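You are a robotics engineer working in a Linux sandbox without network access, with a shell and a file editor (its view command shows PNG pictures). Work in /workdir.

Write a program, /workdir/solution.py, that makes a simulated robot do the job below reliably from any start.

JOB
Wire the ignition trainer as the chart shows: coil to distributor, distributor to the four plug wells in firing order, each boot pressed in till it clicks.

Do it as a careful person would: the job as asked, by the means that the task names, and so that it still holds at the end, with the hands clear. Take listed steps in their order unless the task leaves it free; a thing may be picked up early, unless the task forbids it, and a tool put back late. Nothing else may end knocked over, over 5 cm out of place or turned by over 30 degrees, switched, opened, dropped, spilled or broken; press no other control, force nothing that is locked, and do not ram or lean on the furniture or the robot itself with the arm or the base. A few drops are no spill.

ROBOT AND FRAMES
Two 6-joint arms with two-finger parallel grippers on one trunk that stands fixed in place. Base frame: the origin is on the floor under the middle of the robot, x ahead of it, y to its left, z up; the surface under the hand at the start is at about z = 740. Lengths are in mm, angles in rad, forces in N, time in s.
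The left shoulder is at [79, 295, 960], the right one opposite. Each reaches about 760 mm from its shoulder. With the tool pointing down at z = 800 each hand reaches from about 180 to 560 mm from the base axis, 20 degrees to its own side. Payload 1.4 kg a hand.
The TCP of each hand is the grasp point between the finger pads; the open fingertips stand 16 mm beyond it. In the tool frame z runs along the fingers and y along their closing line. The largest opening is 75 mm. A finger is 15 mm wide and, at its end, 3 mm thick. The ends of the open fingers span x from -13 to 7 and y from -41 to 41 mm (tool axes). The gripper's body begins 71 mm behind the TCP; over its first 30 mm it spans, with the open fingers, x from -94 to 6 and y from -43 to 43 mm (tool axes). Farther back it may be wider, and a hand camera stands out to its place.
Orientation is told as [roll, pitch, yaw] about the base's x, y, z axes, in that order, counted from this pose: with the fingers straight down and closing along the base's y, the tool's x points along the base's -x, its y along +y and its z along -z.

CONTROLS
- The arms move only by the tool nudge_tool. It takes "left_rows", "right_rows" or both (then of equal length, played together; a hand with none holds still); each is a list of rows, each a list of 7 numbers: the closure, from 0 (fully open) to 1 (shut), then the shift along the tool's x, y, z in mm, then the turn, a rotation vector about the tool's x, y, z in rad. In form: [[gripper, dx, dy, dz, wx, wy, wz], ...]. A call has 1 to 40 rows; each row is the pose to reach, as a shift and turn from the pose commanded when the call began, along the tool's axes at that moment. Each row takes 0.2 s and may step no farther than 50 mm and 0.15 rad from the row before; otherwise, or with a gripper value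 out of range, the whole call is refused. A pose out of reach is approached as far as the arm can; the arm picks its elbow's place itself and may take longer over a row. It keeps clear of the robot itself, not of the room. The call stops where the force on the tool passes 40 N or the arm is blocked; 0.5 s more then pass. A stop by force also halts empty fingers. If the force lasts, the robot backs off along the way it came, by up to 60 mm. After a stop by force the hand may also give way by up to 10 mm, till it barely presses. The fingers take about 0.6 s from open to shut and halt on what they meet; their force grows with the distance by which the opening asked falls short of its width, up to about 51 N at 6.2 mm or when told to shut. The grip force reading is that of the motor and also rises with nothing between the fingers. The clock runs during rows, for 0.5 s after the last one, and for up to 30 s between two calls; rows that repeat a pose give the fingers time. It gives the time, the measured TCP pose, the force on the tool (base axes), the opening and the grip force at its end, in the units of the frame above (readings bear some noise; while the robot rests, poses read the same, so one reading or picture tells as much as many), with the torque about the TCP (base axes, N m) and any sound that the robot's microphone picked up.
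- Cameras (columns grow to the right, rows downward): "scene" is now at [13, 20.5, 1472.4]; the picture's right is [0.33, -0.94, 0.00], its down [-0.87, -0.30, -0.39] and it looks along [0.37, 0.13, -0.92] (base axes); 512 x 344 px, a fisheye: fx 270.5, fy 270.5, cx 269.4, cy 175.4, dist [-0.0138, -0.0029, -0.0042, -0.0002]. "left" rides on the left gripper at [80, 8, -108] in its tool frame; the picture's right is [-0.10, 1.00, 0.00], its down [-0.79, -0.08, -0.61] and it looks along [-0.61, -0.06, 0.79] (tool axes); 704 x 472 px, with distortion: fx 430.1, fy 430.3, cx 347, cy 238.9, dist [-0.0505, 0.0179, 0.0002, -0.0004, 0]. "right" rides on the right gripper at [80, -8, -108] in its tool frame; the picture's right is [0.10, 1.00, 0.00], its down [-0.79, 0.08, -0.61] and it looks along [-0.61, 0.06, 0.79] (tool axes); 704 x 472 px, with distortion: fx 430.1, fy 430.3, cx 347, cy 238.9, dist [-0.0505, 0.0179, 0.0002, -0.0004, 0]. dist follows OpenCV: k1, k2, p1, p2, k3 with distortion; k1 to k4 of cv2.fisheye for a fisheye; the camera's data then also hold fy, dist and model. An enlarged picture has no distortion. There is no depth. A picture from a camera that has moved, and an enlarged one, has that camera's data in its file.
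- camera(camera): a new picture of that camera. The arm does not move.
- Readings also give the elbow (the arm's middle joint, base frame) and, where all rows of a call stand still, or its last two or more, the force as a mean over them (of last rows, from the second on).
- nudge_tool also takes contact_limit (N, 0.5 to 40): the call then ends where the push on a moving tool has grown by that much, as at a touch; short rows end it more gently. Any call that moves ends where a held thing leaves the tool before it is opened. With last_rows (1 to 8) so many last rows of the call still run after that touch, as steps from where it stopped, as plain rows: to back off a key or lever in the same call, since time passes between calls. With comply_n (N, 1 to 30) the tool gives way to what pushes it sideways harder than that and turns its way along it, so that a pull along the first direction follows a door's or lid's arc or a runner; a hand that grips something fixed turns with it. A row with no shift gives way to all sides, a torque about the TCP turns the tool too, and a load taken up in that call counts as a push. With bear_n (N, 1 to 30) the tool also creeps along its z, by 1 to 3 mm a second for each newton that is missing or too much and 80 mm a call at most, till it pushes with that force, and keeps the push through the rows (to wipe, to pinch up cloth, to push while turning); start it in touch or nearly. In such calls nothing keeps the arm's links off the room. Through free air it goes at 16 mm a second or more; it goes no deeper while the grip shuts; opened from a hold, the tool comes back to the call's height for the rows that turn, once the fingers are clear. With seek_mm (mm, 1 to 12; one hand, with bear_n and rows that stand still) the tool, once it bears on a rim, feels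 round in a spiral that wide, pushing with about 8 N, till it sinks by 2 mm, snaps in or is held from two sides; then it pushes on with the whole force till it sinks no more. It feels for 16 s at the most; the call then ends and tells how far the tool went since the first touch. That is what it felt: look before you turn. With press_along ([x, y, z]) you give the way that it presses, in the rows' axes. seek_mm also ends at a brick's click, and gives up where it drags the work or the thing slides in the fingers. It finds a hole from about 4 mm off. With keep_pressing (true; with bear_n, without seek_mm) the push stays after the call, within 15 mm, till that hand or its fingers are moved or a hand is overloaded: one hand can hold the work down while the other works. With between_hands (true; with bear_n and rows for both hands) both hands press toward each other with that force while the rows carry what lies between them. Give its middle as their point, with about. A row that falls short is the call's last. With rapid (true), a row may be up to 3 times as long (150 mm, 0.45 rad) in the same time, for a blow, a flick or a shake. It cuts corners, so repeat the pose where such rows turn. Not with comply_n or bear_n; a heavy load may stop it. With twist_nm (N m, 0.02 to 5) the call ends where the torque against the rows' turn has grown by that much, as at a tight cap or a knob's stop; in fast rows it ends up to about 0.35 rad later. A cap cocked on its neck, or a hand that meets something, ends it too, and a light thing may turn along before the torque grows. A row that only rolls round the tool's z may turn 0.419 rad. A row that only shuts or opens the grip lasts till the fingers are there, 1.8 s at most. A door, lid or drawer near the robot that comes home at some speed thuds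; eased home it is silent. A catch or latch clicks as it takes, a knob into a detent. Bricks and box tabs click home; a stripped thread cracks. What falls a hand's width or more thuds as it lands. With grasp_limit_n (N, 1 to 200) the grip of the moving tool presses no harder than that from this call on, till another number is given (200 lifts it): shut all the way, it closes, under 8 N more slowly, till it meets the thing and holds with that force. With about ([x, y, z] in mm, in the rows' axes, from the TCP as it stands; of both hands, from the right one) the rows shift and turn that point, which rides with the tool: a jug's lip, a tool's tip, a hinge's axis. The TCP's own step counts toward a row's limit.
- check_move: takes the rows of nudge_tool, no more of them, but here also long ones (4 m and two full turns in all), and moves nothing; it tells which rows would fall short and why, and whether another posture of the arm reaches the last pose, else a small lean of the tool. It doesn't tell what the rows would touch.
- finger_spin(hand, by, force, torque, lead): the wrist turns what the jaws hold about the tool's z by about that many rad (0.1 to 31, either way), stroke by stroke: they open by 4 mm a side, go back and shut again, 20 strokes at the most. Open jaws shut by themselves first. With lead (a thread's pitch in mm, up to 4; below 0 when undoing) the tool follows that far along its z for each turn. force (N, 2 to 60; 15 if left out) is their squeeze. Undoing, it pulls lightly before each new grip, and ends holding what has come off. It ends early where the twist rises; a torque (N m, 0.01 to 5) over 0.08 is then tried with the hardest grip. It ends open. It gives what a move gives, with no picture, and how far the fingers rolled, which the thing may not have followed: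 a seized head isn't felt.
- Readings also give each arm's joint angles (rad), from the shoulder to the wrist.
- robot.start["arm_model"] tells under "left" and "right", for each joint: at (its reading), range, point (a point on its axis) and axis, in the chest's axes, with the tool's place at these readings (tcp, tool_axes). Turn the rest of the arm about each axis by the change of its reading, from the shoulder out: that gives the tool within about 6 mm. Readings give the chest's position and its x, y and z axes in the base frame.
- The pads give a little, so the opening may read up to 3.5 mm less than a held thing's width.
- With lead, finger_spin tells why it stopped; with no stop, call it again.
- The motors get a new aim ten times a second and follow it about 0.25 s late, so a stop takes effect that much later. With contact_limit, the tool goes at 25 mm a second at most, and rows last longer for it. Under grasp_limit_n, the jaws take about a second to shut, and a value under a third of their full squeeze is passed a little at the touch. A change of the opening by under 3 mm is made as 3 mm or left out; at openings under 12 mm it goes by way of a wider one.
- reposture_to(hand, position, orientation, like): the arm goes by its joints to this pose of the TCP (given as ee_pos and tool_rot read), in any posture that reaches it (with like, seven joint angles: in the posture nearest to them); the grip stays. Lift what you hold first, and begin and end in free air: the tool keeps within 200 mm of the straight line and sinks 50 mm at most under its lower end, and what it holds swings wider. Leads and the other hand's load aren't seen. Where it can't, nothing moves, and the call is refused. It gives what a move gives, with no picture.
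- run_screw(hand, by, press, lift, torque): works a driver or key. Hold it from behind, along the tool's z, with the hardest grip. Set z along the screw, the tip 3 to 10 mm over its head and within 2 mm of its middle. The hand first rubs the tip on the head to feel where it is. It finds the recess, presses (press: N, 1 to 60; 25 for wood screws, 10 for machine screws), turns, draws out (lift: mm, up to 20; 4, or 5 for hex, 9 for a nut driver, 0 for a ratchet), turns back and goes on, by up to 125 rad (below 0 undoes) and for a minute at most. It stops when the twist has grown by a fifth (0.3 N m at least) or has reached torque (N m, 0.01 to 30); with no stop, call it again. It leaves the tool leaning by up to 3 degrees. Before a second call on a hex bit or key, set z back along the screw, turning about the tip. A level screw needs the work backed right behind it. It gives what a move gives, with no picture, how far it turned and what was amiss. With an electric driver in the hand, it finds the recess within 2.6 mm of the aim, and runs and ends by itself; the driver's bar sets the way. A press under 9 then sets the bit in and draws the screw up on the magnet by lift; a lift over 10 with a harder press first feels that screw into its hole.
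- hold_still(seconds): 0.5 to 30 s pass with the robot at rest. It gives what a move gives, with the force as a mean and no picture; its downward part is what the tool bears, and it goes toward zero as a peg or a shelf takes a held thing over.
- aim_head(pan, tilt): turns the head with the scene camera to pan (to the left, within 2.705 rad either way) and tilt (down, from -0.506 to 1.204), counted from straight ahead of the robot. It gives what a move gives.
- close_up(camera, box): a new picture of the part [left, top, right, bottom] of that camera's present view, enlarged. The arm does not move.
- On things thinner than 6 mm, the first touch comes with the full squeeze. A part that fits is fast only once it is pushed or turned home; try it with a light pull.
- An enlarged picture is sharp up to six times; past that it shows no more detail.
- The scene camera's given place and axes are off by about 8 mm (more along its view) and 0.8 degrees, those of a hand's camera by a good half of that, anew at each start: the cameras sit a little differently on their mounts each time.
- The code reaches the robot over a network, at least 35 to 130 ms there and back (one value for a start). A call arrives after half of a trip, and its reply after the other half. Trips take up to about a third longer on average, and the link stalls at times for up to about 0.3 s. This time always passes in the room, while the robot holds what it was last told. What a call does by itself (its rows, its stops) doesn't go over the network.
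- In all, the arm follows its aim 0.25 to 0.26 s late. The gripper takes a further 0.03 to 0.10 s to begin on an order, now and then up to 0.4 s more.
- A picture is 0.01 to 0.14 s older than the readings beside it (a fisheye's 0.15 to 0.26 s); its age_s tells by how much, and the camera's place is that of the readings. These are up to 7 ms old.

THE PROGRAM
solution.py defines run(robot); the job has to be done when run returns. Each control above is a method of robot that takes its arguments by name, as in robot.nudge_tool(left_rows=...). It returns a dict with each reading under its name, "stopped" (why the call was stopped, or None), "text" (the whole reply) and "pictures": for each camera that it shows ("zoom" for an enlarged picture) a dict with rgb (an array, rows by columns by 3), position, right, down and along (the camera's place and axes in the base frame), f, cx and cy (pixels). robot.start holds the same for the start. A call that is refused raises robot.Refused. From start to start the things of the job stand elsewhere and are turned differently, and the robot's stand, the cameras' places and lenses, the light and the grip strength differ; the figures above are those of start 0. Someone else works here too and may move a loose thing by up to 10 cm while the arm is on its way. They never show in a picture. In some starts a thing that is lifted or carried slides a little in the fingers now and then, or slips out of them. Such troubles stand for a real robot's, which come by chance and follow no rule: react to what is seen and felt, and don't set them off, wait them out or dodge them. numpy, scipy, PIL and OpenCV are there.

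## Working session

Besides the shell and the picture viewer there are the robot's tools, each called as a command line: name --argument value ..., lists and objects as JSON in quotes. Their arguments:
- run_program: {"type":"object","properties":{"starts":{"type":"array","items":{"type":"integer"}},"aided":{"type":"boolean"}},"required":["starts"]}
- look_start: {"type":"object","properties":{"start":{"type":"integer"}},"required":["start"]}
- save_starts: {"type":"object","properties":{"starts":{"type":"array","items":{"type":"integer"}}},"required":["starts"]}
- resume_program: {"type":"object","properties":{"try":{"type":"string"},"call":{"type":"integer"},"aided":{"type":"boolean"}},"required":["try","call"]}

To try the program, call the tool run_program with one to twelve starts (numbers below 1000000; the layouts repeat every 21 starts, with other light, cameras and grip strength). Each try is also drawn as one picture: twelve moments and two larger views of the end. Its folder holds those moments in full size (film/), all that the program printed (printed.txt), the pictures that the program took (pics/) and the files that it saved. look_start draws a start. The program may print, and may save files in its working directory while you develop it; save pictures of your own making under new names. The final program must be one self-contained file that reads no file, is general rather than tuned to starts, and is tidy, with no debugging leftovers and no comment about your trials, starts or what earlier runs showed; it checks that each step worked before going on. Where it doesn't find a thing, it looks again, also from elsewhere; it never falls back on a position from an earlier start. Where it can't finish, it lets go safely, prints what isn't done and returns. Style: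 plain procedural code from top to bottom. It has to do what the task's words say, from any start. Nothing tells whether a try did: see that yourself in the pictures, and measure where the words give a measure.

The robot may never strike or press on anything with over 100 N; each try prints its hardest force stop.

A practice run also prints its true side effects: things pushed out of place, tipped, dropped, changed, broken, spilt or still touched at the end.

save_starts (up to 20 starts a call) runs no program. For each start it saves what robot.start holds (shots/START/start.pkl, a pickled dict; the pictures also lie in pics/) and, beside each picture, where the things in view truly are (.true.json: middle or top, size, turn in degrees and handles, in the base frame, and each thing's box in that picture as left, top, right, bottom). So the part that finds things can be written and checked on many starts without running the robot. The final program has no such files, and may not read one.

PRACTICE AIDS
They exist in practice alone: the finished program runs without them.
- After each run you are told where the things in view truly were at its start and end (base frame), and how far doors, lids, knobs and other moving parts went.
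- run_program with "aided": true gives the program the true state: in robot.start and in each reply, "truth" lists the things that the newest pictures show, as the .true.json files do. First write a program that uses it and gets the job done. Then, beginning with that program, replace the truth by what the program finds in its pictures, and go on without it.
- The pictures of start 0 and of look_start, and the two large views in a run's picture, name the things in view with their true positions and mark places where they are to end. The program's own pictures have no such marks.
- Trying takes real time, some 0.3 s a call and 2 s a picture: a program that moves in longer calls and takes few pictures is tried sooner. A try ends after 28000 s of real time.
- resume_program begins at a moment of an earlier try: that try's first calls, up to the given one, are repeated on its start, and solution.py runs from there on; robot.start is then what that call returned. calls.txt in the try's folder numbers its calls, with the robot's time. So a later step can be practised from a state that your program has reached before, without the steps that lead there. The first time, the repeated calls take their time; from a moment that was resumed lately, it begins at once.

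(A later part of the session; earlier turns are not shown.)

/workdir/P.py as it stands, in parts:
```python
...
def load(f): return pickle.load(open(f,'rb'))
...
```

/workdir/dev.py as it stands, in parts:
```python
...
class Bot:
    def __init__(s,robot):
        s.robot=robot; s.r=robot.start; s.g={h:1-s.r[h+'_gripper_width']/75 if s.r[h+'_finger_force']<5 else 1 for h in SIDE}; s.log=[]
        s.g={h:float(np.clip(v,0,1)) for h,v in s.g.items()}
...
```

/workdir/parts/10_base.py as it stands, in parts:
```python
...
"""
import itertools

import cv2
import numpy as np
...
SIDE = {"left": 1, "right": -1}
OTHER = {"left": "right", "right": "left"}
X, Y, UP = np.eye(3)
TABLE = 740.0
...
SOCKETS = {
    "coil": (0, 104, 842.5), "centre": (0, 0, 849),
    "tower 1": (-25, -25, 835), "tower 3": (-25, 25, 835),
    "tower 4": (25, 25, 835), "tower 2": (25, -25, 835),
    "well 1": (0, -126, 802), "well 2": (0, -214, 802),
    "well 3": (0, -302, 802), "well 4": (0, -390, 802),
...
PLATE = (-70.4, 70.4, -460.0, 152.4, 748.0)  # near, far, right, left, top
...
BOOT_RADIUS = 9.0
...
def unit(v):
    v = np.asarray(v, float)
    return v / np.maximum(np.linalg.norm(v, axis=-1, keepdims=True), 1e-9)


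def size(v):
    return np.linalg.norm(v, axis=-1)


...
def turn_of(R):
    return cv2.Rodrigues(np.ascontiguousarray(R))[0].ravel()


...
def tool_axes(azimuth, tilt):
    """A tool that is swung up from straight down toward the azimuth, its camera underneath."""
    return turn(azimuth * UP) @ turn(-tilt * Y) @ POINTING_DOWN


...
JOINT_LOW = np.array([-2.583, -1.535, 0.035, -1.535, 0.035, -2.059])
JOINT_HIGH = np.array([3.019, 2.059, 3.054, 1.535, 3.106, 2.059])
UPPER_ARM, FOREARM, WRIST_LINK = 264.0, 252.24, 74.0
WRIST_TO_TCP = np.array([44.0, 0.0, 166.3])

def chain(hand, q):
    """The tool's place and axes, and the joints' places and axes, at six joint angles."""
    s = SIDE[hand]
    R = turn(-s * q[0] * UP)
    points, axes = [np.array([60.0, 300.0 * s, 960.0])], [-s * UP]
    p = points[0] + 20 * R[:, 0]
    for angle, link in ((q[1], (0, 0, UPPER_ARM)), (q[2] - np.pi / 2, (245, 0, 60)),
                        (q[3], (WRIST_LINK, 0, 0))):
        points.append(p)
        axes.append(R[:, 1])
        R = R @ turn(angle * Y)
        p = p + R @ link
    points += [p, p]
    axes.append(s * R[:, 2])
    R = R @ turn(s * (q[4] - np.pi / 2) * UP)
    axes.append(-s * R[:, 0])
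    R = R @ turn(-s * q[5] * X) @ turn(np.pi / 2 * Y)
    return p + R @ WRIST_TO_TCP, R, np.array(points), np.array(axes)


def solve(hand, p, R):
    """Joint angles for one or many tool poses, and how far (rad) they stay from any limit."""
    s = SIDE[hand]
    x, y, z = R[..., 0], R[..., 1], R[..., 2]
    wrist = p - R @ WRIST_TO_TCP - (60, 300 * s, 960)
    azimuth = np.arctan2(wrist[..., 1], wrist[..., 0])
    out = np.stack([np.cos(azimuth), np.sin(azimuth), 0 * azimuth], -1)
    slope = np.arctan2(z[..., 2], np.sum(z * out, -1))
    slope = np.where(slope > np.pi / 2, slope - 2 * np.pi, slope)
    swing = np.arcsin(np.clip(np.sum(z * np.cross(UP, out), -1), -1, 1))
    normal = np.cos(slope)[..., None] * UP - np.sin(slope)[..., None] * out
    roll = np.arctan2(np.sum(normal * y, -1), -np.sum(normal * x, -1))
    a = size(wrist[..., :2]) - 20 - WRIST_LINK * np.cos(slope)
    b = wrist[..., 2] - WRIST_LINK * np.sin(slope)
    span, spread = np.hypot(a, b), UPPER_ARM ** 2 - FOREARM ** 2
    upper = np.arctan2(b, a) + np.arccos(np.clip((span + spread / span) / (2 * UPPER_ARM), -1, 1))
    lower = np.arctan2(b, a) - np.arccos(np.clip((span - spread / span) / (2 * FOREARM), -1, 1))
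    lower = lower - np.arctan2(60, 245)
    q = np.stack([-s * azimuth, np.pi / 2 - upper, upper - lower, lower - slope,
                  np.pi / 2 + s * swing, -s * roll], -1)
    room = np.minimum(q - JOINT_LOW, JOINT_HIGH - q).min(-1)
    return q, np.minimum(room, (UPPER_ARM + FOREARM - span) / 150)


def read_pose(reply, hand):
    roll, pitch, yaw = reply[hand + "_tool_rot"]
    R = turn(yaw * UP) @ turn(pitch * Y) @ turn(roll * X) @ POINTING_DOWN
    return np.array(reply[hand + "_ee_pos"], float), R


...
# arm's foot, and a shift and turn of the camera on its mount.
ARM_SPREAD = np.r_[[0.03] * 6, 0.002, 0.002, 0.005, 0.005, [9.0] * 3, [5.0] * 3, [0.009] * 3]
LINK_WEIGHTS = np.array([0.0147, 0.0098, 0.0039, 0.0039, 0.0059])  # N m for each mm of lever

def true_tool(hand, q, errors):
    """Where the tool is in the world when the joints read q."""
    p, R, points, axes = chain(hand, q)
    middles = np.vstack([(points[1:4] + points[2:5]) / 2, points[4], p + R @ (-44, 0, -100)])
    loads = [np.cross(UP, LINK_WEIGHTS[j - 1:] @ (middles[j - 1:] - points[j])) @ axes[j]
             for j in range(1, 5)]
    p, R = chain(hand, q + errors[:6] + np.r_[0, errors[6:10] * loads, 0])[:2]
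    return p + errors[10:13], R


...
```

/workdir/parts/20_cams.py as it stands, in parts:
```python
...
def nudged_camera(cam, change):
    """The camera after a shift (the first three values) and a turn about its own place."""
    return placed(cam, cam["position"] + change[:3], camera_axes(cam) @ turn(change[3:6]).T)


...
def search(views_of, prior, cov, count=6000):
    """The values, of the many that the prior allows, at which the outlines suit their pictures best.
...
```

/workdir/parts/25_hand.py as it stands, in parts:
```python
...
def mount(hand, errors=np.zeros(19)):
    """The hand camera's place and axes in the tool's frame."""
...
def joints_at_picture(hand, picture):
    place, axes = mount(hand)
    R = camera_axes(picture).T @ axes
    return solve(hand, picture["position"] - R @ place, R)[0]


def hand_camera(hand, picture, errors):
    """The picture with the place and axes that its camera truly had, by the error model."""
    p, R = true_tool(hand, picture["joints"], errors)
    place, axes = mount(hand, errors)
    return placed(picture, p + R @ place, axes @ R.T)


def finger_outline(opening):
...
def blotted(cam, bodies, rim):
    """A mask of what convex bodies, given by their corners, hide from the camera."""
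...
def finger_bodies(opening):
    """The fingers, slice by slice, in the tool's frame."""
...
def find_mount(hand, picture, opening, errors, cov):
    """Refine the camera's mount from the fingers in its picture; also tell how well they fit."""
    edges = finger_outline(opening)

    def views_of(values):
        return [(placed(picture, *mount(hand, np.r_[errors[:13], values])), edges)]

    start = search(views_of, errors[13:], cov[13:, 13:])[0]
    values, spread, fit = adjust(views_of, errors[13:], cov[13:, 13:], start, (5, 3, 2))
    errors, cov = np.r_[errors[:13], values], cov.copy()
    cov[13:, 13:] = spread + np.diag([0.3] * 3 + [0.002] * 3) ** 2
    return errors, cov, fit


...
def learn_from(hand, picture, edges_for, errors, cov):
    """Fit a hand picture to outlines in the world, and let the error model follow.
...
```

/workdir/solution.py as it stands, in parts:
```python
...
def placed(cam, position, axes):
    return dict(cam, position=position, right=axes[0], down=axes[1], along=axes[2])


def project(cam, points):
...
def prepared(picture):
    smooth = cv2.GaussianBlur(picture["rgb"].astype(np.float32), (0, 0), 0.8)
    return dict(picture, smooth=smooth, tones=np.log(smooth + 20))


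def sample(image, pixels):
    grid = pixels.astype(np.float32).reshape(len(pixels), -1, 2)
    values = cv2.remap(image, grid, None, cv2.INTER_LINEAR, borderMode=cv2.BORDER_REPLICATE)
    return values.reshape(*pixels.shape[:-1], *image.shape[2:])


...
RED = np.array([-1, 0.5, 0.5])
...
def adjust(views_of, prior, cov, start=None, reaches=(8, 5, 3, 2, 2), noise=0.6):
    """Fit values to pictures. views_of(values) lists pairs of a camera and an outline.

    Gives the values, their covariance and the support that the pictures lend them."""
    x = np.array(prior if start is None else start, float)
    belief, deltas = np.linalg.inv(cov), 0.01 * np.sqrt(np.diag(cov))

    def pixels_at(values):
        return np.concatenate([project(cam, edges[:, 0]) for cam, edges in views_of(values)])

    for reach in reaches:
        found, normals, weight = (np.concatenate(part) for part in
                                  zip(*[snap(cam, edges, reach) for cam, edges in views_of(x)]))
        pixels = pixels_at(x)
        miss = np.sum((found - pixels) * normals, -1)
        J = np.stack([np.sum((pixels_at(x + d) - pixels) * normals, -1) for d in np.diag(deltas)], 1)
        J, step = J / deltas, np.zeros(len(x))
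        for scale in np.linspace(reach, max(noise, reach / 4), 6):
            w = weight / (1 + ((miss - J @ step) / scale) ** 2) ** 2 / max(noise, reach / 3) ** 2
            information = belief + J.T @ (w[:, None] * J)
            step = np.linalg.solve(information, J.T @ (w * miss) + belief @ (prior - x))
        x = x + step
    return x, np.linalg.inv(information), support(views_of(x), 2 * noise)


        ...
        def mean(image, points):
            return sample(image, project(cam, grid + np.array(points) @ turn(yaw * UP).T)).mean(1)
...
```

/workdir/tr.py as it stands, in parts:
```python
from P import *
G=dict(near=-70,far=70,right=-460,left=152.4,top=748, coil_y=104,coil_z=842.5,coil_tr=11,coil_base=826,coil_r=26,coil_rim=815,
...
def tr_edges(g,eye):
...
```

View /workdir/v/m.png

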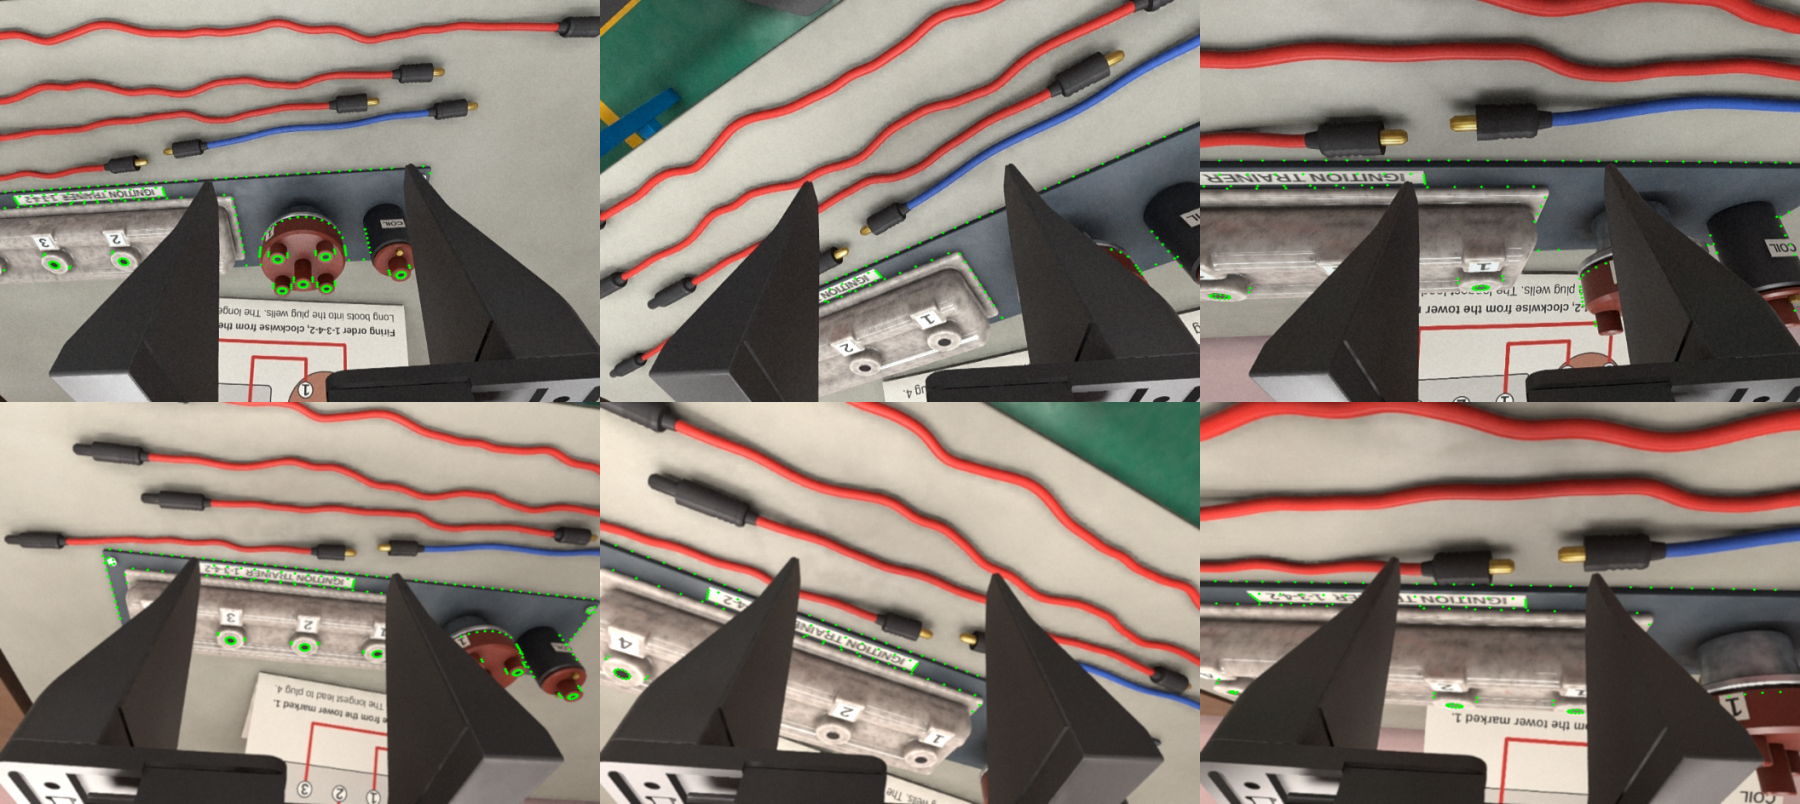

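```bash
cd /workdir; python - <<'E'
s=open('parts/10_base.py').read()
i=s.index('def chain('); j=s.index('def solve(')
s=s[:i]+'''def about(axis, angle):
    """Rotations about a unit axis by one or many angles."""
    K, angle = np.cross(np.eye(3), axis), np.asarray(angle)[..., None, None]
    return np.eye(3) + np.sin(angle) * K + (1 - np.cos(angle)) * (K @ K)


def chain(hand, q):
    """The tool's place and axes, and the joints' places and axes, for one or many postures."""
    s, q = SIDE[hand], np.moveaxis(q, -1, 0)
    R = about(UP, -s * q[0])
    p = (60, 300 * s, 960) + 20 * R[..., 0]
    points, axes = [p - 20 * R[..., 0]], [-s * R[..., 2]]
    for angle, link in ((q[1], (0, 0, UPPER_ARM)), (q[2] - np.pi / 2, (245, 0, 60)),
                        (q[3], (WRIST_LINK, 0, 0))):
        points.append(p)
        axes.append(R[..., 1])
        R = R @ about(Y, angle)
        p = p + R @ link
    axes.append(s * R[..., 2])
    R = R @ about(UP, s * (q[4] - np.pi / 2))
    axes.append(-s * R[..., 0])
    R = R @ about(X, -s * q[5]) @ about(Y, np.pi / 2)
    return p + R @ WRIST_TO_TCP, R, np.stack(points + [p, p], -2), np.stack(axes, -2)


'''+s[j:]
s=s.replace('def solve(hand, p, R):\n    """Joint angles for one or many tool poses, and how far (rad) they stay from any limit."""','def solve(hand, p, R, offsets=0.0):\n    """Joint angles for one or many tool poses, and how far (rad) they stay from any limit."""')
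s=s.replace("room = np.minimum(q - JOINT_LOW, JOINT_HIGH - q).min(-1)","room = np.minimum(q - offsets - JOINT_LOW, JOINT_HIGH - q + offsets).min(-1)")
i=s.index('def true_tool(')
s=s[:i]+'''def misreading(hand, q, errors):
    """By how much the joints' true angles exceed their readings q."""
    p, R, points, axes = chain(hand, q)
    middles = np.vstack([(points[1:4] + points[2:5]) / 2, points[4], p + R @ (-44, 0, -100)])
    loads = [np.cross(UP, LINK_WEIGHTS[j - 1:] @ (middles[j - 1:] - points[j])) @ axes[j]
             for j in range(1, 5)]
    return errors[:6] + np.r_[0, errors[6:10] * loads, 0]


def true_tool(hand, q, errors):
    """Where the tool is in the world when the joints read q."""
    p, R = chain(hand, q + misreading(hand, q, errors))[:2]
    return p + errors[10:13], R
'''
s=s.replace("import itertools\n","import itertools\nfrom types import SimpleNamespace\n")
s=s.replace("[5.0] * 3, [0.009] * 3]","[4.5, 3.5, 5.5], [0.006] * 3]")
open('parts/10_base.py','w').write(s)
E
cat > parts/30_trainer.py <<'E'


# ---------------------------------------------------------------- the trainer

# Solids are upright blocks with round corners: middle (x, y), half sizes, corner radius and top.
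TRAINER_SOLIDS = np.array(
    [(0, -154, 70, 306, 0, 748), (0, -258, 34, 160, 10, 790), (0, 0, 0, 0, 49, 821), (0, 104, 0, 0, 26, 828)]
    + [(x, y, 0, 0, 16 if "well" in name else 10, z) for name, (x, y, z) in SOCKETS.items()], float)
RING = np.linspace(0, 2 * np.pi, 12, endpoint=False)


def gap_to(solids, points):
    beside = size(np.maximum(np.abs(points[..., None, :2] - solids[:, :2]) - solids[:, 2:4], 0)) - solids[:, 4]
    return np.maximum(beside, points[..., None, 2] - solids[:, 5]).min(-1)


def to_world(site, points):
    return np.asarray(points, float) @ site.axes.T + site.origin


def to_trainer(site, points):
    return (points - site.origin) @ site.axes


def trainer_outline(site, eye, solids=TRAINER_SOLIDS):
    import tr
    eye = to_trainer(site, eye)
    edges = tr.tr_edges(tr.G, eye)
    sight = edges[:, :1] + unit(eye - edges[:, :1]) * np.geomspace(3, 160, 20)[:, None]
    edges = edges[(gap_to(solids, sight) > -1.5).all(1)]
    edges[:, :3] = edges[:, :3] @ site.axes.T
    edges[:, 0] += site.origin
    return edges


def spot_trainer(cam):
    """The trainer's rough place and yaw: a dark plate with a red cap, on a light table."""
    tones = cam["tones"]
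    light, red = tones.mean(2), np.clip(-tones @ RED, 0, 0.4).astype(np.float32)
    near, far, right, left, top = PLATE
    ys = np.linspace(right + 15, left - 15, 16)
    plate = ([(near + 7, y, top) for y in ys if not -330 < y < -180]
             + [(near + 25, y, top) for y in (60, 100, 140, -70)] + [(x, right + 8, top) for x in (-40, 0, 40)])
    around = ([(near - 10, y, TABLE) for y in ys] + [(-30, y, 790) for y in np.linspace(-100, -420, 8)]
              + [(x, y, TABLE) for x in (-50, -20) for y in (left + 12, right - 12)])
    cap = [(x, y, 822) for x in (-35, -10, 10, 35) for y in (-12, 12)] + [(0, y, 824) for y in (-38, 38, 86, 122)]
    grid = np.stack(np.meshgrid(np.arange(330, 680, 5.0), np.arange(-150, 450, 5.0), [0]), -1).reshape(-1, 1, 3)
    found = []
    for yaw in np.linspace(-0.3, 0.3, 21):
        dark, bright, capped = (sample(image, project(cam, grid + points @ about(UP, yaw).T)).mean(1)
                                for image, points in ((light, plate), (light, around), (red, cap)))
        merit = bright - dark + 2 * capped
        found.append((merit.max(), *grid[merit.argmax(), 0, :2], yaw))
    return np.array(max(found)[1:])


def site_at(values):
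    return SimpleNamespace(origin=np.r_[values[:2], 0], yaw=values[2], axes=about(UP, values[2]))


def fit_trainer(cams, rough):
    """The trainer's place and yaw with the scene camera's error, and the support for them."""
    first = site_at(rough)
    edges = trainer_outline(first, cams[0]["position"])

    def views_of(values):
        moved, shifted = site_at(values), edges.copy()
        shifted[:, 0] = to_world(moved, to_trainer(first, edges[:, 0]))
        return [(nudged_camera(cam, values[3:]), shifted) for cam in cams]

    prior = np.r_[rough, np.zeros(6)]
    start = search(views_of, prior, np.diag([12, 12, 0.025, 3, 3, 8, 0.005, 0.005, 0.005]) ** 2)[0]
    values, _, fit = adjust(views_of, prior, np.diag([50, 50, 0.1, 5, 5, 8, 0.008, 0.008, 0.008]) ** 2, start)
    return values, fit
E
cat > parts/40_motion.py <<'E'


# ---------------------------------------------------------------- moving the arms

JOINT_STIFFNESS = np.array([80.0, 80, 80, 10, 10, 10])  # N m per rad
JOINT_PLAY = np.array([7, 10, 9, 11, 10, 6]) / 1000  # lead (rad) at which a joint overcomes its friction
STAND = np.array([(0, 0, 165, 400, 0, 900), (-20, 0, 0, 0, 90, 1500)], float)  # the robot's deck and mast


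class Trouble(Exception):
    """A step has not worked."""


def new_arm(reply, hand):
    """What is known of an arm. Its slack is, for each joint, the droop and the play under its aim."""
    q = solve(hand, *read_pose(reply, hand))[0]
    return SimpleNamespace(aim=q, closure=0.0, held=None, errors=np.zeros(19), cov=np.diag(ARM_SPREAD ** 2),
                           slack=np.c_[np.zeros(6), JOINT_PLAY],
                           slack_cov=np.tile(np.diag([0.006, 0.003]) ** 2, (6, 1, 1)))


def readings(job, hand):
    return solve(hand, *read_pose(job.reply, hand))[0]


def posture(job, hand):
    """The true joint angles."""
    q = readings(job, hand)
    return q + misreading(hand, q, job.arms[hand].errors)


def tool_pose(job, hand):
    return true_tool(hand, readings(job, hand), job.arms[hand].errors)


def opening_of(job, hand):
    return job.reply[hand + "_gripper_width"]


def reach(job, hand, p, R):
    """The true joint angles for tool poses in the world, and their room (rad) to the limits."""
    errors = job.arms[hand].errors
    return solve(hand, p - errors[10:13], R, errors[:6])


def send(job, aims, **options):
    """Play rows of joint aims, as many for each hand. Tells whether they all ran."""
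    for first in range(0, len(next(iter(aims.values()))), 40):
        rows = {}
        for hand, all_aims in aims.items():
            arm = job.arms[hand]
            chunk = np.clip(all_aims[first:first + 40], JOINT_LOW + 0.01, JOINT_HIGH - 0.01)
            p0, R0 = chain(hand, arm.aim)[:2]
            rows[hand + "_rows"] = [[arm.closure, *((p - p0) @ R0).tolist(), *turn_of(R0.T @ R).tolist()]
                                    for p, R in zip(*chain(hand, chunk)[:2])]
            arm.aim = chunk[-1]
        job.reply = job.robot.nudge_tool(**rows, **options)
        job.clicked |= "snap" in job.reply["text"]
        if job.reply["stopped"] or "short" in job.reply["text"]:
            for hand in aims:
                job.arms[hand].aim = readings(job, hand)
            return False
    return True


def learn_slack(arm, before, aims, after):
    """Follow each joint's droop and play from where it came to rest under the aims."""
    for j in range(6):
        (droop, play), q, last = arm.slack[j], before[j], None
        for aim in aims[:, j]:
            if abs(aim - droop - q) > play - 1e-5:
                last = aim, np.sign(aim - droop - q)
                q = aim - droop - play * last[1]
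        arm.slack_cov[j] += np.diag([0.001 ** 2 + (0.01 * size(after - before)) ** 2, 0.0003 ** 2])
        if last is not None:
            H = np.array([1, last[1]])
            gain = arm.slack_cov[j] @ H / (H @ arm.slack_cov[j] @ H + 0.0012 ** 2)
            arm.slack[j] += gain * np.clip(q - after[j], -0.012, 0.012)
            arm.slack_cov[j] -= np.outer(gain, H @ arm.slack_cov[j])
    arm.slack[:, 1] = np.clip(arm.slack[:, 1], 0.3 * JOINT_PLAY, 2.2 * JOINT_PLAY)


def rows_between(hand, a, b, pace):
    p, R = chain(hand, np.linspace(a, b, 5))[:2]
    swing = max(size(turn_of(R[k].T @ R[k + 1])) for k in range(4))
    return 4 * max(size(np.diff(p, axis=0)).max() / pace, swing / min(0.09, pace / 250))


def follow(job, paths, pace=30, free=True, push=None, rest=2):
    """Take the hands through postures, each joint's aim leading by its slack. Tells if they got through.

    pace is in mm a row. push gives, for a hand, a force (N) that grows along the path."""
    lengths = {}
    for hand, path in paths.items():
        path = np.vstack([posture(job, hand), path])
        steps = [rows_between(hand, a, b, pace) + 1e-6 for a, b in itertools.pairwise(path)]
        lengths[hand] = path, np.r_[0, np.cumsum(steps)]
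    count = int(np.ceil(max(along[-1] for _, along in lengths.values())))
    aims, before = {}, {hand: readings(job, hand) for hand in paths}
    for hand, (path, along) in lengths.items():
        arm, at = job.arms[hand], np.linspace(0, along[-1], count + 1)
        rows = np.stack([np.interp(at, along, joint) for joint in path.T], 1)
        rows = np.array([q - misreading(hand, q - misreading(hand, q, arm.errors), arm.errors) for q in rows])
        lead = arm.slack[:, 1] * np.clip(np.diff(rows, axis=0) * count / 0.0012, -1, 1)
        lead = np.vstack([lead] + [lead[-1]] * rest + [0 * lead[-1]])
        aims[hand] = np.vstack([rows[1:]] + [rows[-1]] * (rest + 1)) + arm.slack[:, 0] + lead
    done = send(job, aims)
    if done and free:
        for hand in paths:
            learn_slack(job.arms[hand], before[hand], aims[hand], readings(job, hand))
    return done


def straight(job, hand, p, R, start=None):
    """Postures along a straight line to a tool pose, and their least room."""
    p0, R0 = start or tool_pose(job, hand)
    swing = turn_of(R @ R0.T)
    share = np.linspace(0, 1, 2 + int(size(p - p0) / 15 + size(swing) / 0.1))[1:]
    q, room = reach(job, hand, p0 + share[:, None] * (p - p0), about(unit(swing), share * size(swing)) @ R0)
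    return q, room.min()


def glide(job, hand, p, R, pace=20, free=True):
    path, room = straight(job, hand, p, R)
    return room > 0 and follow(job, {hand: path}, pace, free)


def settle(job, hand, p, R, within=0.8, tries=4):
    """Bring the tool closely to a pose nearby."""
    for _ in range(tries):
        now, axes = tool_pose(job, hand)
        if size(now - p) < within and size(turn_of(axes.T @ R)) < within / 80:
            break
        glide(job, hand, p, R, 10)
    return size(tool_pose(job, hand)[0] - p)


def set_fingers(job, hand, opening):
    arm = job.arms[hand]
    arm.closure = float(np.clip(1 - opening / 75, 0, 1))
    send(job, {hand: np.array([arm.aim] * 4)})


# ---------------------------------------------------------------- keeping clear

def hand_balls(hand, opening):
    """Balls (x, y, z, radius) that fill the hand, in the tool's frame; the fingers' come first."""
    ridge = [(6.5 - t / 2, t / 2, z, t / 2) for z, t in ((14.5, 3), (4, 5), (-8, 7), (-24, 13), (-40, 19), (-54, 25))]
    slant = [(x + 2, 2, z - 1, 2) for x, _, z in FINGER_SLANT[[0, 2, 3, 4, 5]]] + [(-50, 5, -56, 5)]
    fingers = [(x, s * (y + opening / 2), z, r) for x, y, z, r in ridge + slant for s in (1, -1)]
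    body = [(x, y, -86, 20) for x in (-76, -44, -12) for y in (-25, 25)]
    y = 8 * SIDE[hand]
    return np.array(fingers + body + [(-44, 0, -128, 38), (45, y, -110, 10), (84, y, -113, 18)])


def arm_balls(job, hand, q, opening=None):
    """Places and radii of balls that fill the hand, a boot in it and the forearm, at postures q."""
    arm = job.arms[hand]
    balls = hand_balls(hand, opening_of(job, hand) if opening is None else opening)
    if arm.held:
        balls = np.vstack([balls, [(*arm.held.tip - back * arm.held.axis, r) for back, r in ((5, 5), (22, 9))]])
    p, R, joints, _ = chain(hand, q)
    share = np.linspace(0, 1, 5)[:, None]
    forearm = joints[..., 2:3, :] + share * (joints[..., 3:4, :] - joints[..., 2:3, :])
    places = np.concatenate([p[..., None, :] + balls[:, :3] @ np.swapaxes(R, -1, -2), forearm, joints[..., 4:5, :]], -2)
    return places + arm.errors[10:13], np.r_[balls[:, 3], [38] * 6]


def solids_of(job, wide=False):
    """The trainer with the boots that are in it, and the chart behind it; wide adds the cords' arches."""
    solids = [TRAINER_SOLIDS, [(300, -150, 200, 700, 0, 1015)]]
    for name in job.seated:
        x, y, z = SOCKETS[name]
        solids.append([(x, y, 0, 0, BOOT_RADIUS, z + (50 if "well" in name else 36))])
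        if wide:
            solids.append([(0, y, 20, 70, 30, 985)])
    return np.vstack(solids)


def room_around(job, hand, q, opening=None, wide=False):
    """How far (mm) the arm stays from the table, and from all else, at postures q."""
    places, radii = arm_balls(job, hand, q, opening)
    others, other_radii = arm_balls(job, OTHER[hand], posture(job, OTHER[hand]))
    big = other_radii > 4
    gaps = [gap_to(STAND, places), (size(places[..., None, :] - others[big]) - other_radii[big]).min(-1) - 12]
    if job.site:
        gaps.append(gap_to(solids_of(job, wide), to_trainer(job.site, places)))
    return (places[..., 2] - radii).min(-1) - TABLE, (np.min(gaps, 0) - radii).min(-1)


def travel(job, hand, p, R, pace=36):
    """Take the hand to a pose by a way that keeps clear, over and around what is between."""
    start, (goal, room) = posture(job, hand), reach(job, hand, p, R)
    if room < 0:
        raise Trouble(f"a pose is out of the {hand} arm's reach")
    s, stops = SIDE[hand], [start, goal]
    places = [(at + UP * up - X * back, axes) for at, axes in (tool_pose(job, hand), (p, R))
              for up, back in ((50, 0), (110, 0), (170, 0), (30, 70), (100, 90), (170, 90))]
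    places += [(np.array([300, s * y, 980]), tool_axes(0, 0.3)) for y in (150, 300, 450)]
    stops += [q for q, room in (reach(job, hand, *place) for place in places) if room > 0.02]
    costs, share = np.zeros((len(stops), len(stops))), np.linspace(0, 1, 12)[:, None]
    for a, b in itertools.combinations(range(len(stops)), 2):
        way = stops[a] + share * (stops[b] - stops[a])
        length = 0.25 + size(stops[b] - stops[a])
        table, hard = room_around(job, hand, way)
        soft = np.minimum(room_around(job, hand, way, wide=True)[1], table - 20)
        costs[a, b] = length * (1 + np.mean(np.clip(25 - soft, 0, 60)) / 6 + np.mean(np.clip(20 - hard, 0, 60)) / 2)
        costs[a, b] += 3 * np.clip(6 - min(table[1:].min(), hard[1:].min()), 0, 60)
    before = dijkstra(costs, directed=False, indices=0, return_predecessors=True)[1]
    way = [1]
    while before[way[0]] > 0:
        way.insert(0, before[way[0]])
    if not follow(job, {hand: [stops[k] for k in way]}, pace):
        raise Trouble(f"the {hand} arm was stopped on its way")


def park(job, hand):
    """Take the hand out to its side, where it hides nothing from the scene camera."""
    travel(job, hand, np.array([170, SIDE[hand] * 580, 990]), tool_axes(SIDE[hand] * 1.0, 0.15))


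# ---------------------------------------------------------------- taking pictures

def scene_picture(job, point=None, half=45):
    """The scene camera's picture, whole or enlarged around a point, with the camera's error taken off."""
    if point is None:
        job.scene = picture = job.robot.camera(camera="scene")["pictures"]["scene"]
    else:
        pixel = project(nudged_camera(job.scene, job.scene_error), point)
        picture = enlarged(job, "scene", job.scene, pixel, (half, half))
    return nudged_camera(prepared(picture), job.scene_error)


def enlarged(job, camera, whole, pixel, half):
    height, width = whole["rgb"].shape[:2]
    middle = np.clip(pixel, half, np.subtract((width, height), half))
    box = [int(round(v)) for v in (*(middle - half), *(middle + half))]
    return job.robot.close_up(camera=camera, box=box)["pictures"]["zoom"]


def hand_picture(job, hand):
    picture = prepared(job.robot.camera(camera=hand)["pictures"][hand])
    picture["joints"] = joints_at_picture(hand, picture)
    in_tool = placed(picture, *mount(hand, job.arms[hand].errors))
    picture["hidden"] = blotted(in_tool, finger_bodies(opening_of(job, hand)), 7)
    return picture
E
cat > parts/50_setup.py <<'E'


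# ---------------------------------------------------------------- getting to know the place

def find_trainer(job):
    for pan, tilt in ((0, 1.1), (0.2, 1.0), (-0.2, 1.15)):
        job.reply = job.robot.aim_head(pan=pan, tilt=tilt)
        send(job, {"left": np.array([job.arms["left"].aim])})
        rough = spot_trainer(scene_picture(job))
        cams = [scene_picture(job, to_world(site_at(rough), (0, y, 800))) for y in (30, -160, -350)]
        values, fit = fit_trainer(cams, rough)
        log("trainer", values, fit, keep=cams)
        if fit > 0.4:
            job.site, job.scene_error = site_at(values), values[3:]
            return
    raise Trouble("the trainer was not found")


# Views for each arm's calibration: the point looked at (trainer's frame), the tool's azimuth
# and tilt, and the distance.
CALIBRATION_VIEWS = {
    "left": (((0, -30, 800), -0.3, 0.3, 340), ((0, 20, 820), 0.5, 0.7, 260), ((0, 20, 820), -1.2, 0.5, 250),
             ((0, -40, 820), -0.5, 0.85, 230), ((-20, 60, 790), 1.3, 0.15, 270)),
    "right": (((0, -300, 790), 0.2, 0.3, 340), ((0, -370, 790), -0.5, 0.6, 250), ((0, -330, 790), 1.3, 0.4, 260),
              ((0, -60, 810), 0.8, 0.8, 250), ((-20, -380, 780), -1.3, 0.15, 270)),
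}


def calibrate(job, hand):
    """Tie the arm's readings to the world by looking at the trainer from several postures."""
    arm, good, mounted = job.arms[hand], 0, False
    for point, azimuth, tilt, distance in CALIBRATION_VIEWS[hand]:
        R = tool_axes(azimuth + job.site.yaw, tilt)
        places = (to_world(job.site, point) - R @ mount(hand, arm.errors)[0]
                  - np.arange(distance, distance + 200, 20)[:, None] * (R @ unit([-0.38, 0, 0.92])))
        q, room = reach(job, hand, places, R[None])
        usable = (room > 0.08) & (np.minimum(*room_around(job, hand, q)) > 45)
        if not usable.any():
            log("no view", hand, point)
            continue
        travel(job, hand, places[usable.argmax()], R)
        picture = hand_picture(job, hand)
        if not mounted:
            errors, cov, fit = find_mount(hand, picture, opening_of(job, hand), arm.errors, arm.cov)
            mounted = fit > 0.75
            log("mount", hand, errors[13:16], fit)
            if mounted:
                arm.errors, arm.cov = errors, cov
                picture = hand_picture(job, hand)
        cam, errors, cov, fit = learn_from(hand, picture, lambda eye: trainer_outline(job.site, eye),
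                                           arm.errors, arm.cov)
        log("view", hand, fit, cam["position"] - hand_camera(hand, picture, arm.errors)["position"], keep=cam)
        if fit > 0.45:
            arm.errors, arm.cov, good = errors, cov, good + 1
    if good < 2 or not mounted:
        raise Trouble(f"the {hand} arm could not be calibrated")


def new_job(robot):
    return SimpleNamespace(robot=robot, reply=robot.start, arms={hand: new_arm(robot.start, hand) for hand in SIDE},
                           site=None, scene=None, scene_error=np.zeros(6), seated={}, clicked=False)
E
cat > devlog.py <<'E'


import sys as _sys, pickle as _pickle, time as _time
_sys.path.insert(0,'/workdir')
np.set_printoptions(precision=2,suppress=True,linewidth=200)
_LOG=open('log.txt','w'); _N=[0]; _JOB=[None]
def _strip(o):
    if isinstance(o,dict): return {k:_strip(v) for k,v in o.items() if k not in('smooth','tones')}
    if isinstance(o,(list,tuple)): return [_strip(v) for v in o]
    return o
def log(*a,keep=None):
    tag=''
    if keep is not None:
        tag=f'[k{len(_KEPT)}]'; _pickle.dump(_strip(keep),open(f'k{len(_KEPT)}.pkl','wb')); _KEPT.append(0)
    print(f'{_N[0]:4d}',*[round(float(v),2) if isinstance(v,(float,np.floating)) else v for v in a],tag,file=_LOG,flush=True)
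_KEPT=[]
class _Spy:
    def __init__(s,r): s._r=r; s.start=r.start; s.Refused=r.Refused
    def __getattr__(s,n):
        def f(**k):
            _N[0]+=1; r=getattr(s._r,n)(**k)
            if 'left_ee_pos' in r:
                ex=[l for l in r['text'].split('\n') if not l.startswith(('left_','right_','chest','head','time'))]
                if ex or r['stopped']: log('  !',n,r['stopped'],ex)
            return r
        return f
def checkpoint(job,name):
    d={k:v for k,v in vars(job).items() if k!='robot'}; _pickle.dump((_N[0],_strip(d)),open(f'cp_{name}.pkl','wb')); log('CHECKPOINT',name)
def restore(robot,path):
    n,d=_pickle.load(open(path,'rb')); _N[0]=n; return SimpleNamespace(robot=robot,**d)
E
cat > build.sh <<'E'
#!/bin/sh
# build.sh tail.py : dev build
cat parts/[0-9]*.py devlog.py $1 > solution.py
E
chmod +x build.sh
cat > t1.py <<'E'
def run(robot):
    robot=_Spy(robot); job=new_job(robot)
    for hand in SIDE: park(job,hand)
    find_trainer(job)
    for hand in SIDE:
        calibrate(job,hand); a=job.arms[hand]
        log(hand,a.errors*np.r_[[1e3]*10,[1]*6,[1e3]*3],a.slack.T*1000)
        # insertion-like views
        for name,az in ((('coil',-.9),('tower 1',-.3),('tower 3',-.3),('well 1',-.5)) if hand=='left' else (('well 4',.8),('well 2',.8),('centre',.9))):
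            R=tool_axes(az,1.05); p=to_world(job.site,SOCKETS[name])+UP*45
            if reach(job,hand,p,R)[1]<.03: log('skip',name); continue
            set_fingers(job,hand,30)
            travel(job,hand,p,R); e=[size(tool_pose(job,hand)[0]-p)]
            for k in range(3): e.append(settle(job,hand,p,R,.3,1))
            pic=hand_picture(job,hand); before=hand_camera(hand,pic,a.errors)
            cam,er,cov,fit=learn_from(hand,pic,lambda eye: trainer_outline(job.site,eye),a.errors,a.cov)
            log('ins',name,np.array(e),fit,cam['position']-before['position'],a.slack.T*1000,keep=cam)
            if fit>.4: a.errors,a.cov=er,cov
        set_fingers(job,hand,75); park(job,hand)
    # what does falling short look like?
    r=robot.nudge_tool(left_rows=[[0,0,0,-40*k,0,0,0] for k in range(1,9)]); log(r['left_ee_pos'],job.reply['left_ee_pos'],r['left_joint angles'])
    r=robot.nudge_tool(left_rows=[[0,0,0,0,0,0,0]]); log(r['left_ee_pos'])
    r=robot.nudge_tool(left_rows=[[0,0,0,40,0,0,0]]); log(r['left_ee_pos'])
E
./build.sh t1.py; sed -i 's/^from P import \*/import glob\nfor _f in ("10_base","20_cams"): exec(open(f"\/workdir\/parts\/{_f}.py").read())\nif __name__=="__main__" or "P" in __import__("sys").modules:\n    from P import */' tr.py; head -5 tr.py; python -c "
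import solution"; rm -f log.txt
```

```text
import glob
for _f in ("10_base","20_cams"): exec(open(f"/workdir/parts/{_f}.py").read())
if __name__=="__main__" or "P" in __import__("sys").modules:
    from P import *
G=dict(near=-70,far=70,right=-460,left=152.4,top=748, coil_y=104,coil_z=842.5,coil_tr=11,coil_base=826,coil_r=26,coil_rim=815,
```

run_program --starts '[4,9]'

```text
start 4: the program crashed; ended at 33 s after 16 calls; force stops 0; side effects: none; picture: runs/013_start4/film.png
truly, at the start (base frame, mm): blue coil lead middle [388.0, 171.0, 745.0]; short boot middle [390.0, 319.0, 749.0], turned 0.0 degrees; short boot middle [385.0, 24.0, 749.0], turned 178.0 degrees; shortest red lead middle [371.0, -234.0, 745.0]; short boot middle [387.0, -67.0, 749.0], turned -5.0 degrees; long boot middle [343.0, -410.0, 749.0], turned 169.0 degrees; short red lead middle [330.0, -63.0, 748.0]; short boot middle [362.0, 146.0, 749.0], turned 177.0 degrees; long boot middle [274.0, -279.0, 749.0], turned -26.0 degrees; long red lead middle [326.0, -14.0, 744.0]; short boot middle [339.0, 259.0, 749.0], turned 1.0 degrees; long boot middle [313.0, -296.0, 749.0], turned 177.0 degrees; longest red lead middle [281.0, 61.0, 744.0]; short boot middle [308.0, 383.0, 749.0], turned 132.0 degrees; long boot middle [252.0, -271.0, 749.0], turned 22.0 degrees
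truly, at the end (base frame, mm): blue coil lead middle [388.0, 171.0, 745.0]; short boot middle [385.0, 24.0, 749.0], turned 178.0 degrees; shortest red lead middle [371.0, -234.0, 745.0]; short boot middle [387.0, -67.0, 749.0], turned -5.0 degrees; long boot middle [343.0, -410.0, 749.0], turned 169.0 degrees; short red lead middle [330.0, -63.0, 748.0]; short boot middle [362.0, 146.0, 749.0], turned 177.0 degrees; long boot middle [274.0, -279.0, 749.0], turned -26.0 degrees; long red lead middle [326.0, -14.0, 744.0]; short boot middle [339.0, 259.0, 749.0], turned 1.0 degrees; long boot middle [313.0, -296.0, 749.0], turned 177.0 degrees; longest red lead middle [281.0, 61.0, 744.0]; short boot middle [308.0, 383.0, 749.0], turned 132.0 degrees; long boot middle [252.0, -271.0, 749.0], turned 22.0 degrees
Traceback (most recent call last):
  File "solution.py", line 875, in run
    calibrate(job,hand); a=job.arms[hand]
    ~~~~~~~~~^^^^^^^^^^
  File "solution.py", line 834, in calibrate
    raise Trouble(f"the {hand} arm could not be calibrated")
<run_path>.Trouble: the left arm could not be calibrated

start 9: the program crashed; ended at 39 s after 18 calls; force stops 0; side effects: none; picture: runs/013_start9/film.png
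truly, at the start (base frame, mm): blue coil lead middle [378.0, 212.0, 745.0]; short boot middle [374.0, 360.0, 749.0], turned 2.0 degrees; short boot middle [381.0, 65.0, 749.0], turned -179.0 degrees; shortest red lead middle [408.0, -257.0, 745.0]; short boot middle [382.0, -92.0, 749.0], turned 10.0 degrees; long boot middle [435.0, -433.0, 749.0], turned -171.0 degrees; short red lead middle [349.0, -87.0, 745.0]; short boot middle [354.0, 125.0, 749.0], turned 6.0 degrees; long boot middle [343.0, -310.0, 749.0], turned 3.0 degrees; long red lead middle [311.0, 53.0, 744.0]; short boot middle [309.0, 326.0, 749.0], turned 2.0 degrees; long boot middle [312.0, -230.0, 749.0], turned -180.0 degrees; longest red lead middle [259.0, 19.0, 744.0]; short boot middle [266.0, 341.0, 749.0], turned 99.0 degrees; long boot middle [251.0, -314.0, 749.0], turned -2.0 degrees
truly, at the end (base frame, mm): blue coil lead middle [378.0, 212.0, 745.0]; short boot middle [374.0, 360.0, 749.0], turned 2.0 degrees; short boot middle [381.0, 65.0, 749.0], turned -179.0 degrees; shortest red lead middle [408.0, -257.0, 745.0]; short boot middle [382.0, -92.0, 749.0], turned 10.0 degrees; long boot middle [435.0, -433.0, 749.0], turned -171.0 degrees; short red lead middle [349.0, -87.0, 745.0]; short boot middle [354.0, 125.0, 749.0], turned 6.0 degrees; long boot middle [343.0, -310.0, 749.0], turned 3.0 degrees; long red lead middle [311.0, 53.0, 744.0]; short boot middle [309.0, 326.0, 749.0], turned 2.0 degrees; long boot middle [312.0, -230.0, 749.0], turned -180.0 degrees; longest red lead middle [259.0, 19.0, 744.0]; short boot middle [266.0, 341.0, 749.0], turned 99.0 degrees; long boot middle [251.0, -314.0, 749.0], turned -2.0 degrees; wiring chart middle [733.0, 5.0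, 873.0], turned -89.0 degrees
Traceback (most recent call last):
  File "solution.py", line 875, in run
    calibrate(job,hand); a=job.arms[hand]
    ~~~~~~~~~^^^^^^^^^^
  File "solution.py", line 834, in calibrate
    raise Trouble(f"the {hand} arm could not be calibrated")
<run_path>.Trouble: the left arm could not be calibrated
```

```bash
cd /workdir; cat runs/013_start4/log.txt runs/013_start9/log.txt | cut -c1-250; cat runs/013_start4/calls.txt | tr '\n' ';'
```

```text
   1   ! nudge_tool None ["left joints allow a turn about the tool's z of: [1.92, -2.269]"] 
   2   ! nudge_tool None ["right joints allow a turn about the tool's z of: [2.269, -1.92]"] 
   4   ! nudge_tool None ["left joints allow a turn about the tool's z of: [1.92, -2.269]"] 
   8 trainer [497.86  61.47  -0.01   0.02   0.04 -21.84  -0.01  -0.01  -0.  ] 0.61 [k0]
   9   ! nudge_tool None ["left joints allow a turn about the tool's z of: [2.443, -1.745]"] 
  10 mount left [0. 0. 0.] 0.0 
  10 view left 0.75 [-10.75  -3.94  -1.18] [k1]
  11   ! nudge_tool None ["left joints allow a turn about the tool's z of: [3.316, -0.873]"] 
  12 mount left [ 1.91 -0.4   0.57] 0.0 
  12 view left 0.63 [-2.4  -1.27 -0.38] [k2]
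  13   ! nudge_tool None ["left joints allow a turn about the tool's z of: [1.047, -2.967]"] 
  14 mount left [ 2.19  0.85 -2.04] 0.0 
  14 view left 0.57 [ 5.56 -1.28 -0.45] [k3]
  15   ! nudge_tool None ["left joints allow a turn about the tool's z of: [2.094, -2.094]"] 
  16 mount left [4.52 3.8  1.13] 0.0 
  16 view left 0.66 [-2.95  4.15 -1.84] [k4]
  16 no view left (-20, 60, 790) 
   1   ! nudge_tool None ["left joints allow a turn about the tool's z of: [1.92, -2.269]"] 
   2   ! nudge_tool None ["right joints allow a turn about the tool's z of: [2.269, -1.92]"] 
   4   ! nudge_tool None ["left joints allow a turn about the tool's z of: [1.92, -2.269]"] 
   8 trainer [501.7  120.63   0.    -0.32  -0.11  10.43   0.01  -0.02  -0.  ] 0.58 [k0]
   9   ! nudge_tool None ["left joints allow a turn about the tool's z of: [2.269, -1.92]"] 
  10 mount left [0. 0. 0.] 0.0 
  10 view left 0.77 [-1.72 -6.95 -0.94] [k1]
  11   ! nudge_tool None ["left joints allow a turn about the tool's z of: [3.142, -0.873]"] 
  12 mount left [-0.08 -1.15 -0.62] 0.0 
  12 view left 0.62 [8.06 0.99 1.  ] [k2]
  13   ! nudge_tool None ["left joints allow a turn about the tool's z of: [0.873, -3.316]"] 
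  14 mount left [ 1.22 -5.55  4.42] 0.0 
  14 view left 0.59 [ 5.62 -2.51  0.32] [k3]
  15   ! nudge_tool None ["left joints allow a turn about the tool's z of: [1.92, -2.094]"] 
  16 mount left [ 2.71 -2.62  5.97] 0.0 
  16 view left 0.6 [-0.63  2.15 -3.59] [k4]
  17   ! nudge_tool None ["left joints allow a turn about the tool's z of: [3.665, -0.349]"] 
  18 mount left [ 2.75 -3.09  4.06] 0.0 
  18 view left 0.5 [ 0.26 -0.5  -1.27] [k5]
1 4.7 s nudge_tool;2 8.9 s nudge_tool;3 10.3 s aim_head;4 11.1 s nudge_tool;5 11.1 s camera;6 12.8 s close_up;7 12.9 s close_up;8 13.0 s close_up;9 19.2 s nudge_tool;10 19.2 s camera;11 22.9 s nudge_tool;12 22.9 s camera;13 28.9 s nudge_tool;14 29.0 s camera;15 33.3 s nudge_tool;16 33.3 s camera;
```

```bash
cd /workdir; python - <<'E'
s=open('parts/25_hand.py').read()
s=s.replace('''    edges = finger_outline(opening)

    def views_of''','''    edges, picture = finger_outline(opening), dict(picture, hidden=0 * picture["hidden"])

    def views_of''')
open('parts/25_hand.py','w').write(s)
s=open('parts/50_setup.py').read()
s=s.replace('''            if mounted:
                arm.errors, arm.cov = errors, cov
                picture = hand_picture(job, hand)
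''','''            if not mounted:
                continue
            arm.errors, arm.cov = errors, cov
            picture = hand_picture(job, hand)
''').replace("if good < 2 or not mounted:","if good < 2:")
open('parts/50_setup.py','w').write(s)
s=open('devlog.py').read()
s=s.replace("('left_','right_','chest','head','time')","('left_','right_','chest','head','time','left joints allow','right joints allow')")
open('devlog.py','w').write(s)
E
sed -i 's/^def run(robot):/def main(robot):/' t1.py; cat >> devlog.py <<'E'
def run(robot):
    import traceback
    try: main(robot)
    except Exception: log(traceback.format_exc()[-900:]); print('EXCEPTION')
E
./build.sh t1.py
```

```text
(no output)
```

run_program --starts '[4,9]'

```text
start 4: the program ran to its end; ended at 149 s after 77 calls; force stops 0; side effects: none; picture: runs/014_start4/film.png
truly, at the start (base frame, mm): blue coil lead middle [388.0, 171.0, 745.0]; short boot middle [390.0, 319.0, 749.0], turned 0.0 degrees; short boot middle [385.0, 24.0, 749.0], turned 178.0 degrees; shortest red lead middle [371.0, -234.0, 745.0]; short boot middle [387.0, -67.0, 749.0], turned -5.0 degrees; long boot middle [343.0, -410.0, 749.0], turned 169.0 degrees; short red lead middle [330.0, -63.0, 748.0]; short boot middle [362.0, 146.0, 749.0], turned 177.0 degrees; long boot middle [274.0, -279.0, 749.0], turned -26.0 degrees; long red lead middle [326.0, -14.0, 744.0]; short boot middle [339.0, 259.0, 749.0], turned 1.0 degrees; long boot middle [313.0, -296.0, 749.0], turned 177.0 degrees; longest red lead middle [281.0, 61.0, 744.0]; short boot middle [308.0, 383.0, 749.0], turned 132.0 degrees; long boot middle [252.0, -271.0, 749.0], turned 22.0 degrees
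truly, at the end (base frame, mm): blue coil lead middle [388.0, 171.0, 745.0]; short boot middle [390.0, 319.0, 749.0], turned 0.0 degrees; short boot middle [385.0, 24.0, 749.0], turned 178.0 degrees; shortest red lead middle [371.0, -234.0, 745.0]; short boot middle [387.0, -67.0, 749.0], turned -5.0 degrees; long boot middle [343.0, -410.0, 749.0], turned 169.0 degrees; short red lead middle [330.0, -63.0, 748.0]; short boot middle [362.0, 146.0, 749.0], turned 177.0 degrees; long boot middle [274.0, -279.0, 749.0], turned -26.0 degrees; long red lead middle [326.0, -14.0, 744.0]; short boot middle [339.0, 259.0, 749.0], turned 1.0 degrees; long boot middle [313.0, -296.0, 749.0], turned 177.0 degrees; longest red lead middle [281.0, 61.0, 744.0]; short boot middle [308.0, 383.0, 749.0], turned 132.0 degrees; long boot middle [252.0, -271.0, 749.0], turned 22.0 degrees; thermostat carton middle [325.0, 585.0, 754.0], turned -84.0 degrees

start 9: the program ran to its end; ended at 160 s after 79 calls; force stops 0; side effects: none; picture: runs/014_start9/film.png
truly, at the start (base frame, mm): blue coil lead middle [378.0, 212.0, 745.0]; short boot middle [374.0, 360.0, 749.0], turned 2.0 degrees; short boot middle [381.0, 65.0, 749.0], turned -179.0 degrees; shortest red lead middle [408.0, -257.0, 745.0]; short boot middle [382.0, -92.0, 749.0], turned 10.0 degrees; long boot middle [435.0, -433.0, 749.0], turned -171.0 degrees; short red lead middle [349.0, -87.0, 745.0]; short boot middle [354.0, 125.0, 749.0], turned 6.0 degrees; long boot middle [343.0, -310.0, 749.0], turned 3.0 degrees; long red lead middle [311.0, 53.0, 744.0]; short boot middle [309.0, 326.0, 749.0], turned 2.0 degrees; long boot middle [312.0, -230.0, 749.0], turned -180.0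 degrees; longest red lead middle [259.0, 19.0, 744.0]; short boot middle [266.0, 341.0, 749.0], turned 99.0 degrees; long boot middle [251.0, -314.0, 749.0], turned -2.0 degrees
truly, at the end (base frame, mm): blue coil lead middle [378.0, 212.0, 745.0]; short boot middle [374.0, 360.0, 749.0], turned 2.0 degrees; short boot middle [381.0, 65.0, 749.0], turned -179.0 degrees; shortest red lead middle [408.0, -257.0, 745.0]; short boot middle [382.0, -92.0, 749.0], turned 10.0 degrees; long boot middle [435.0, -433.0, 749.0], turned -171.0 degrees; short red lead middle [349.0, -87.0, 745.0]; short boot middle [354.0, 125.0, 749.0], turned 6.0 degrees; long boot middle [343.0, -310.0, 749.0], turned 3.0 degrees; long red lead middle [311.0, 53.0, 744.0]; short boot middle [309.0, 326.0, 749.0], turned 2.0 degrees; long boot middle [312.0, -230.0, 749.0], turned -180.0 degrees; longest red lead middle [259.0, 19.0, 744.0]; short boot middle [266.0, 341.0, 749.0], turned 99.0 degrees; long boot middle [251.0, -314.0, 749.0], turned -2.0 degrees; thermostat carton middle [325.0, 635.0, 754.0], turned -84.0 degrees
```

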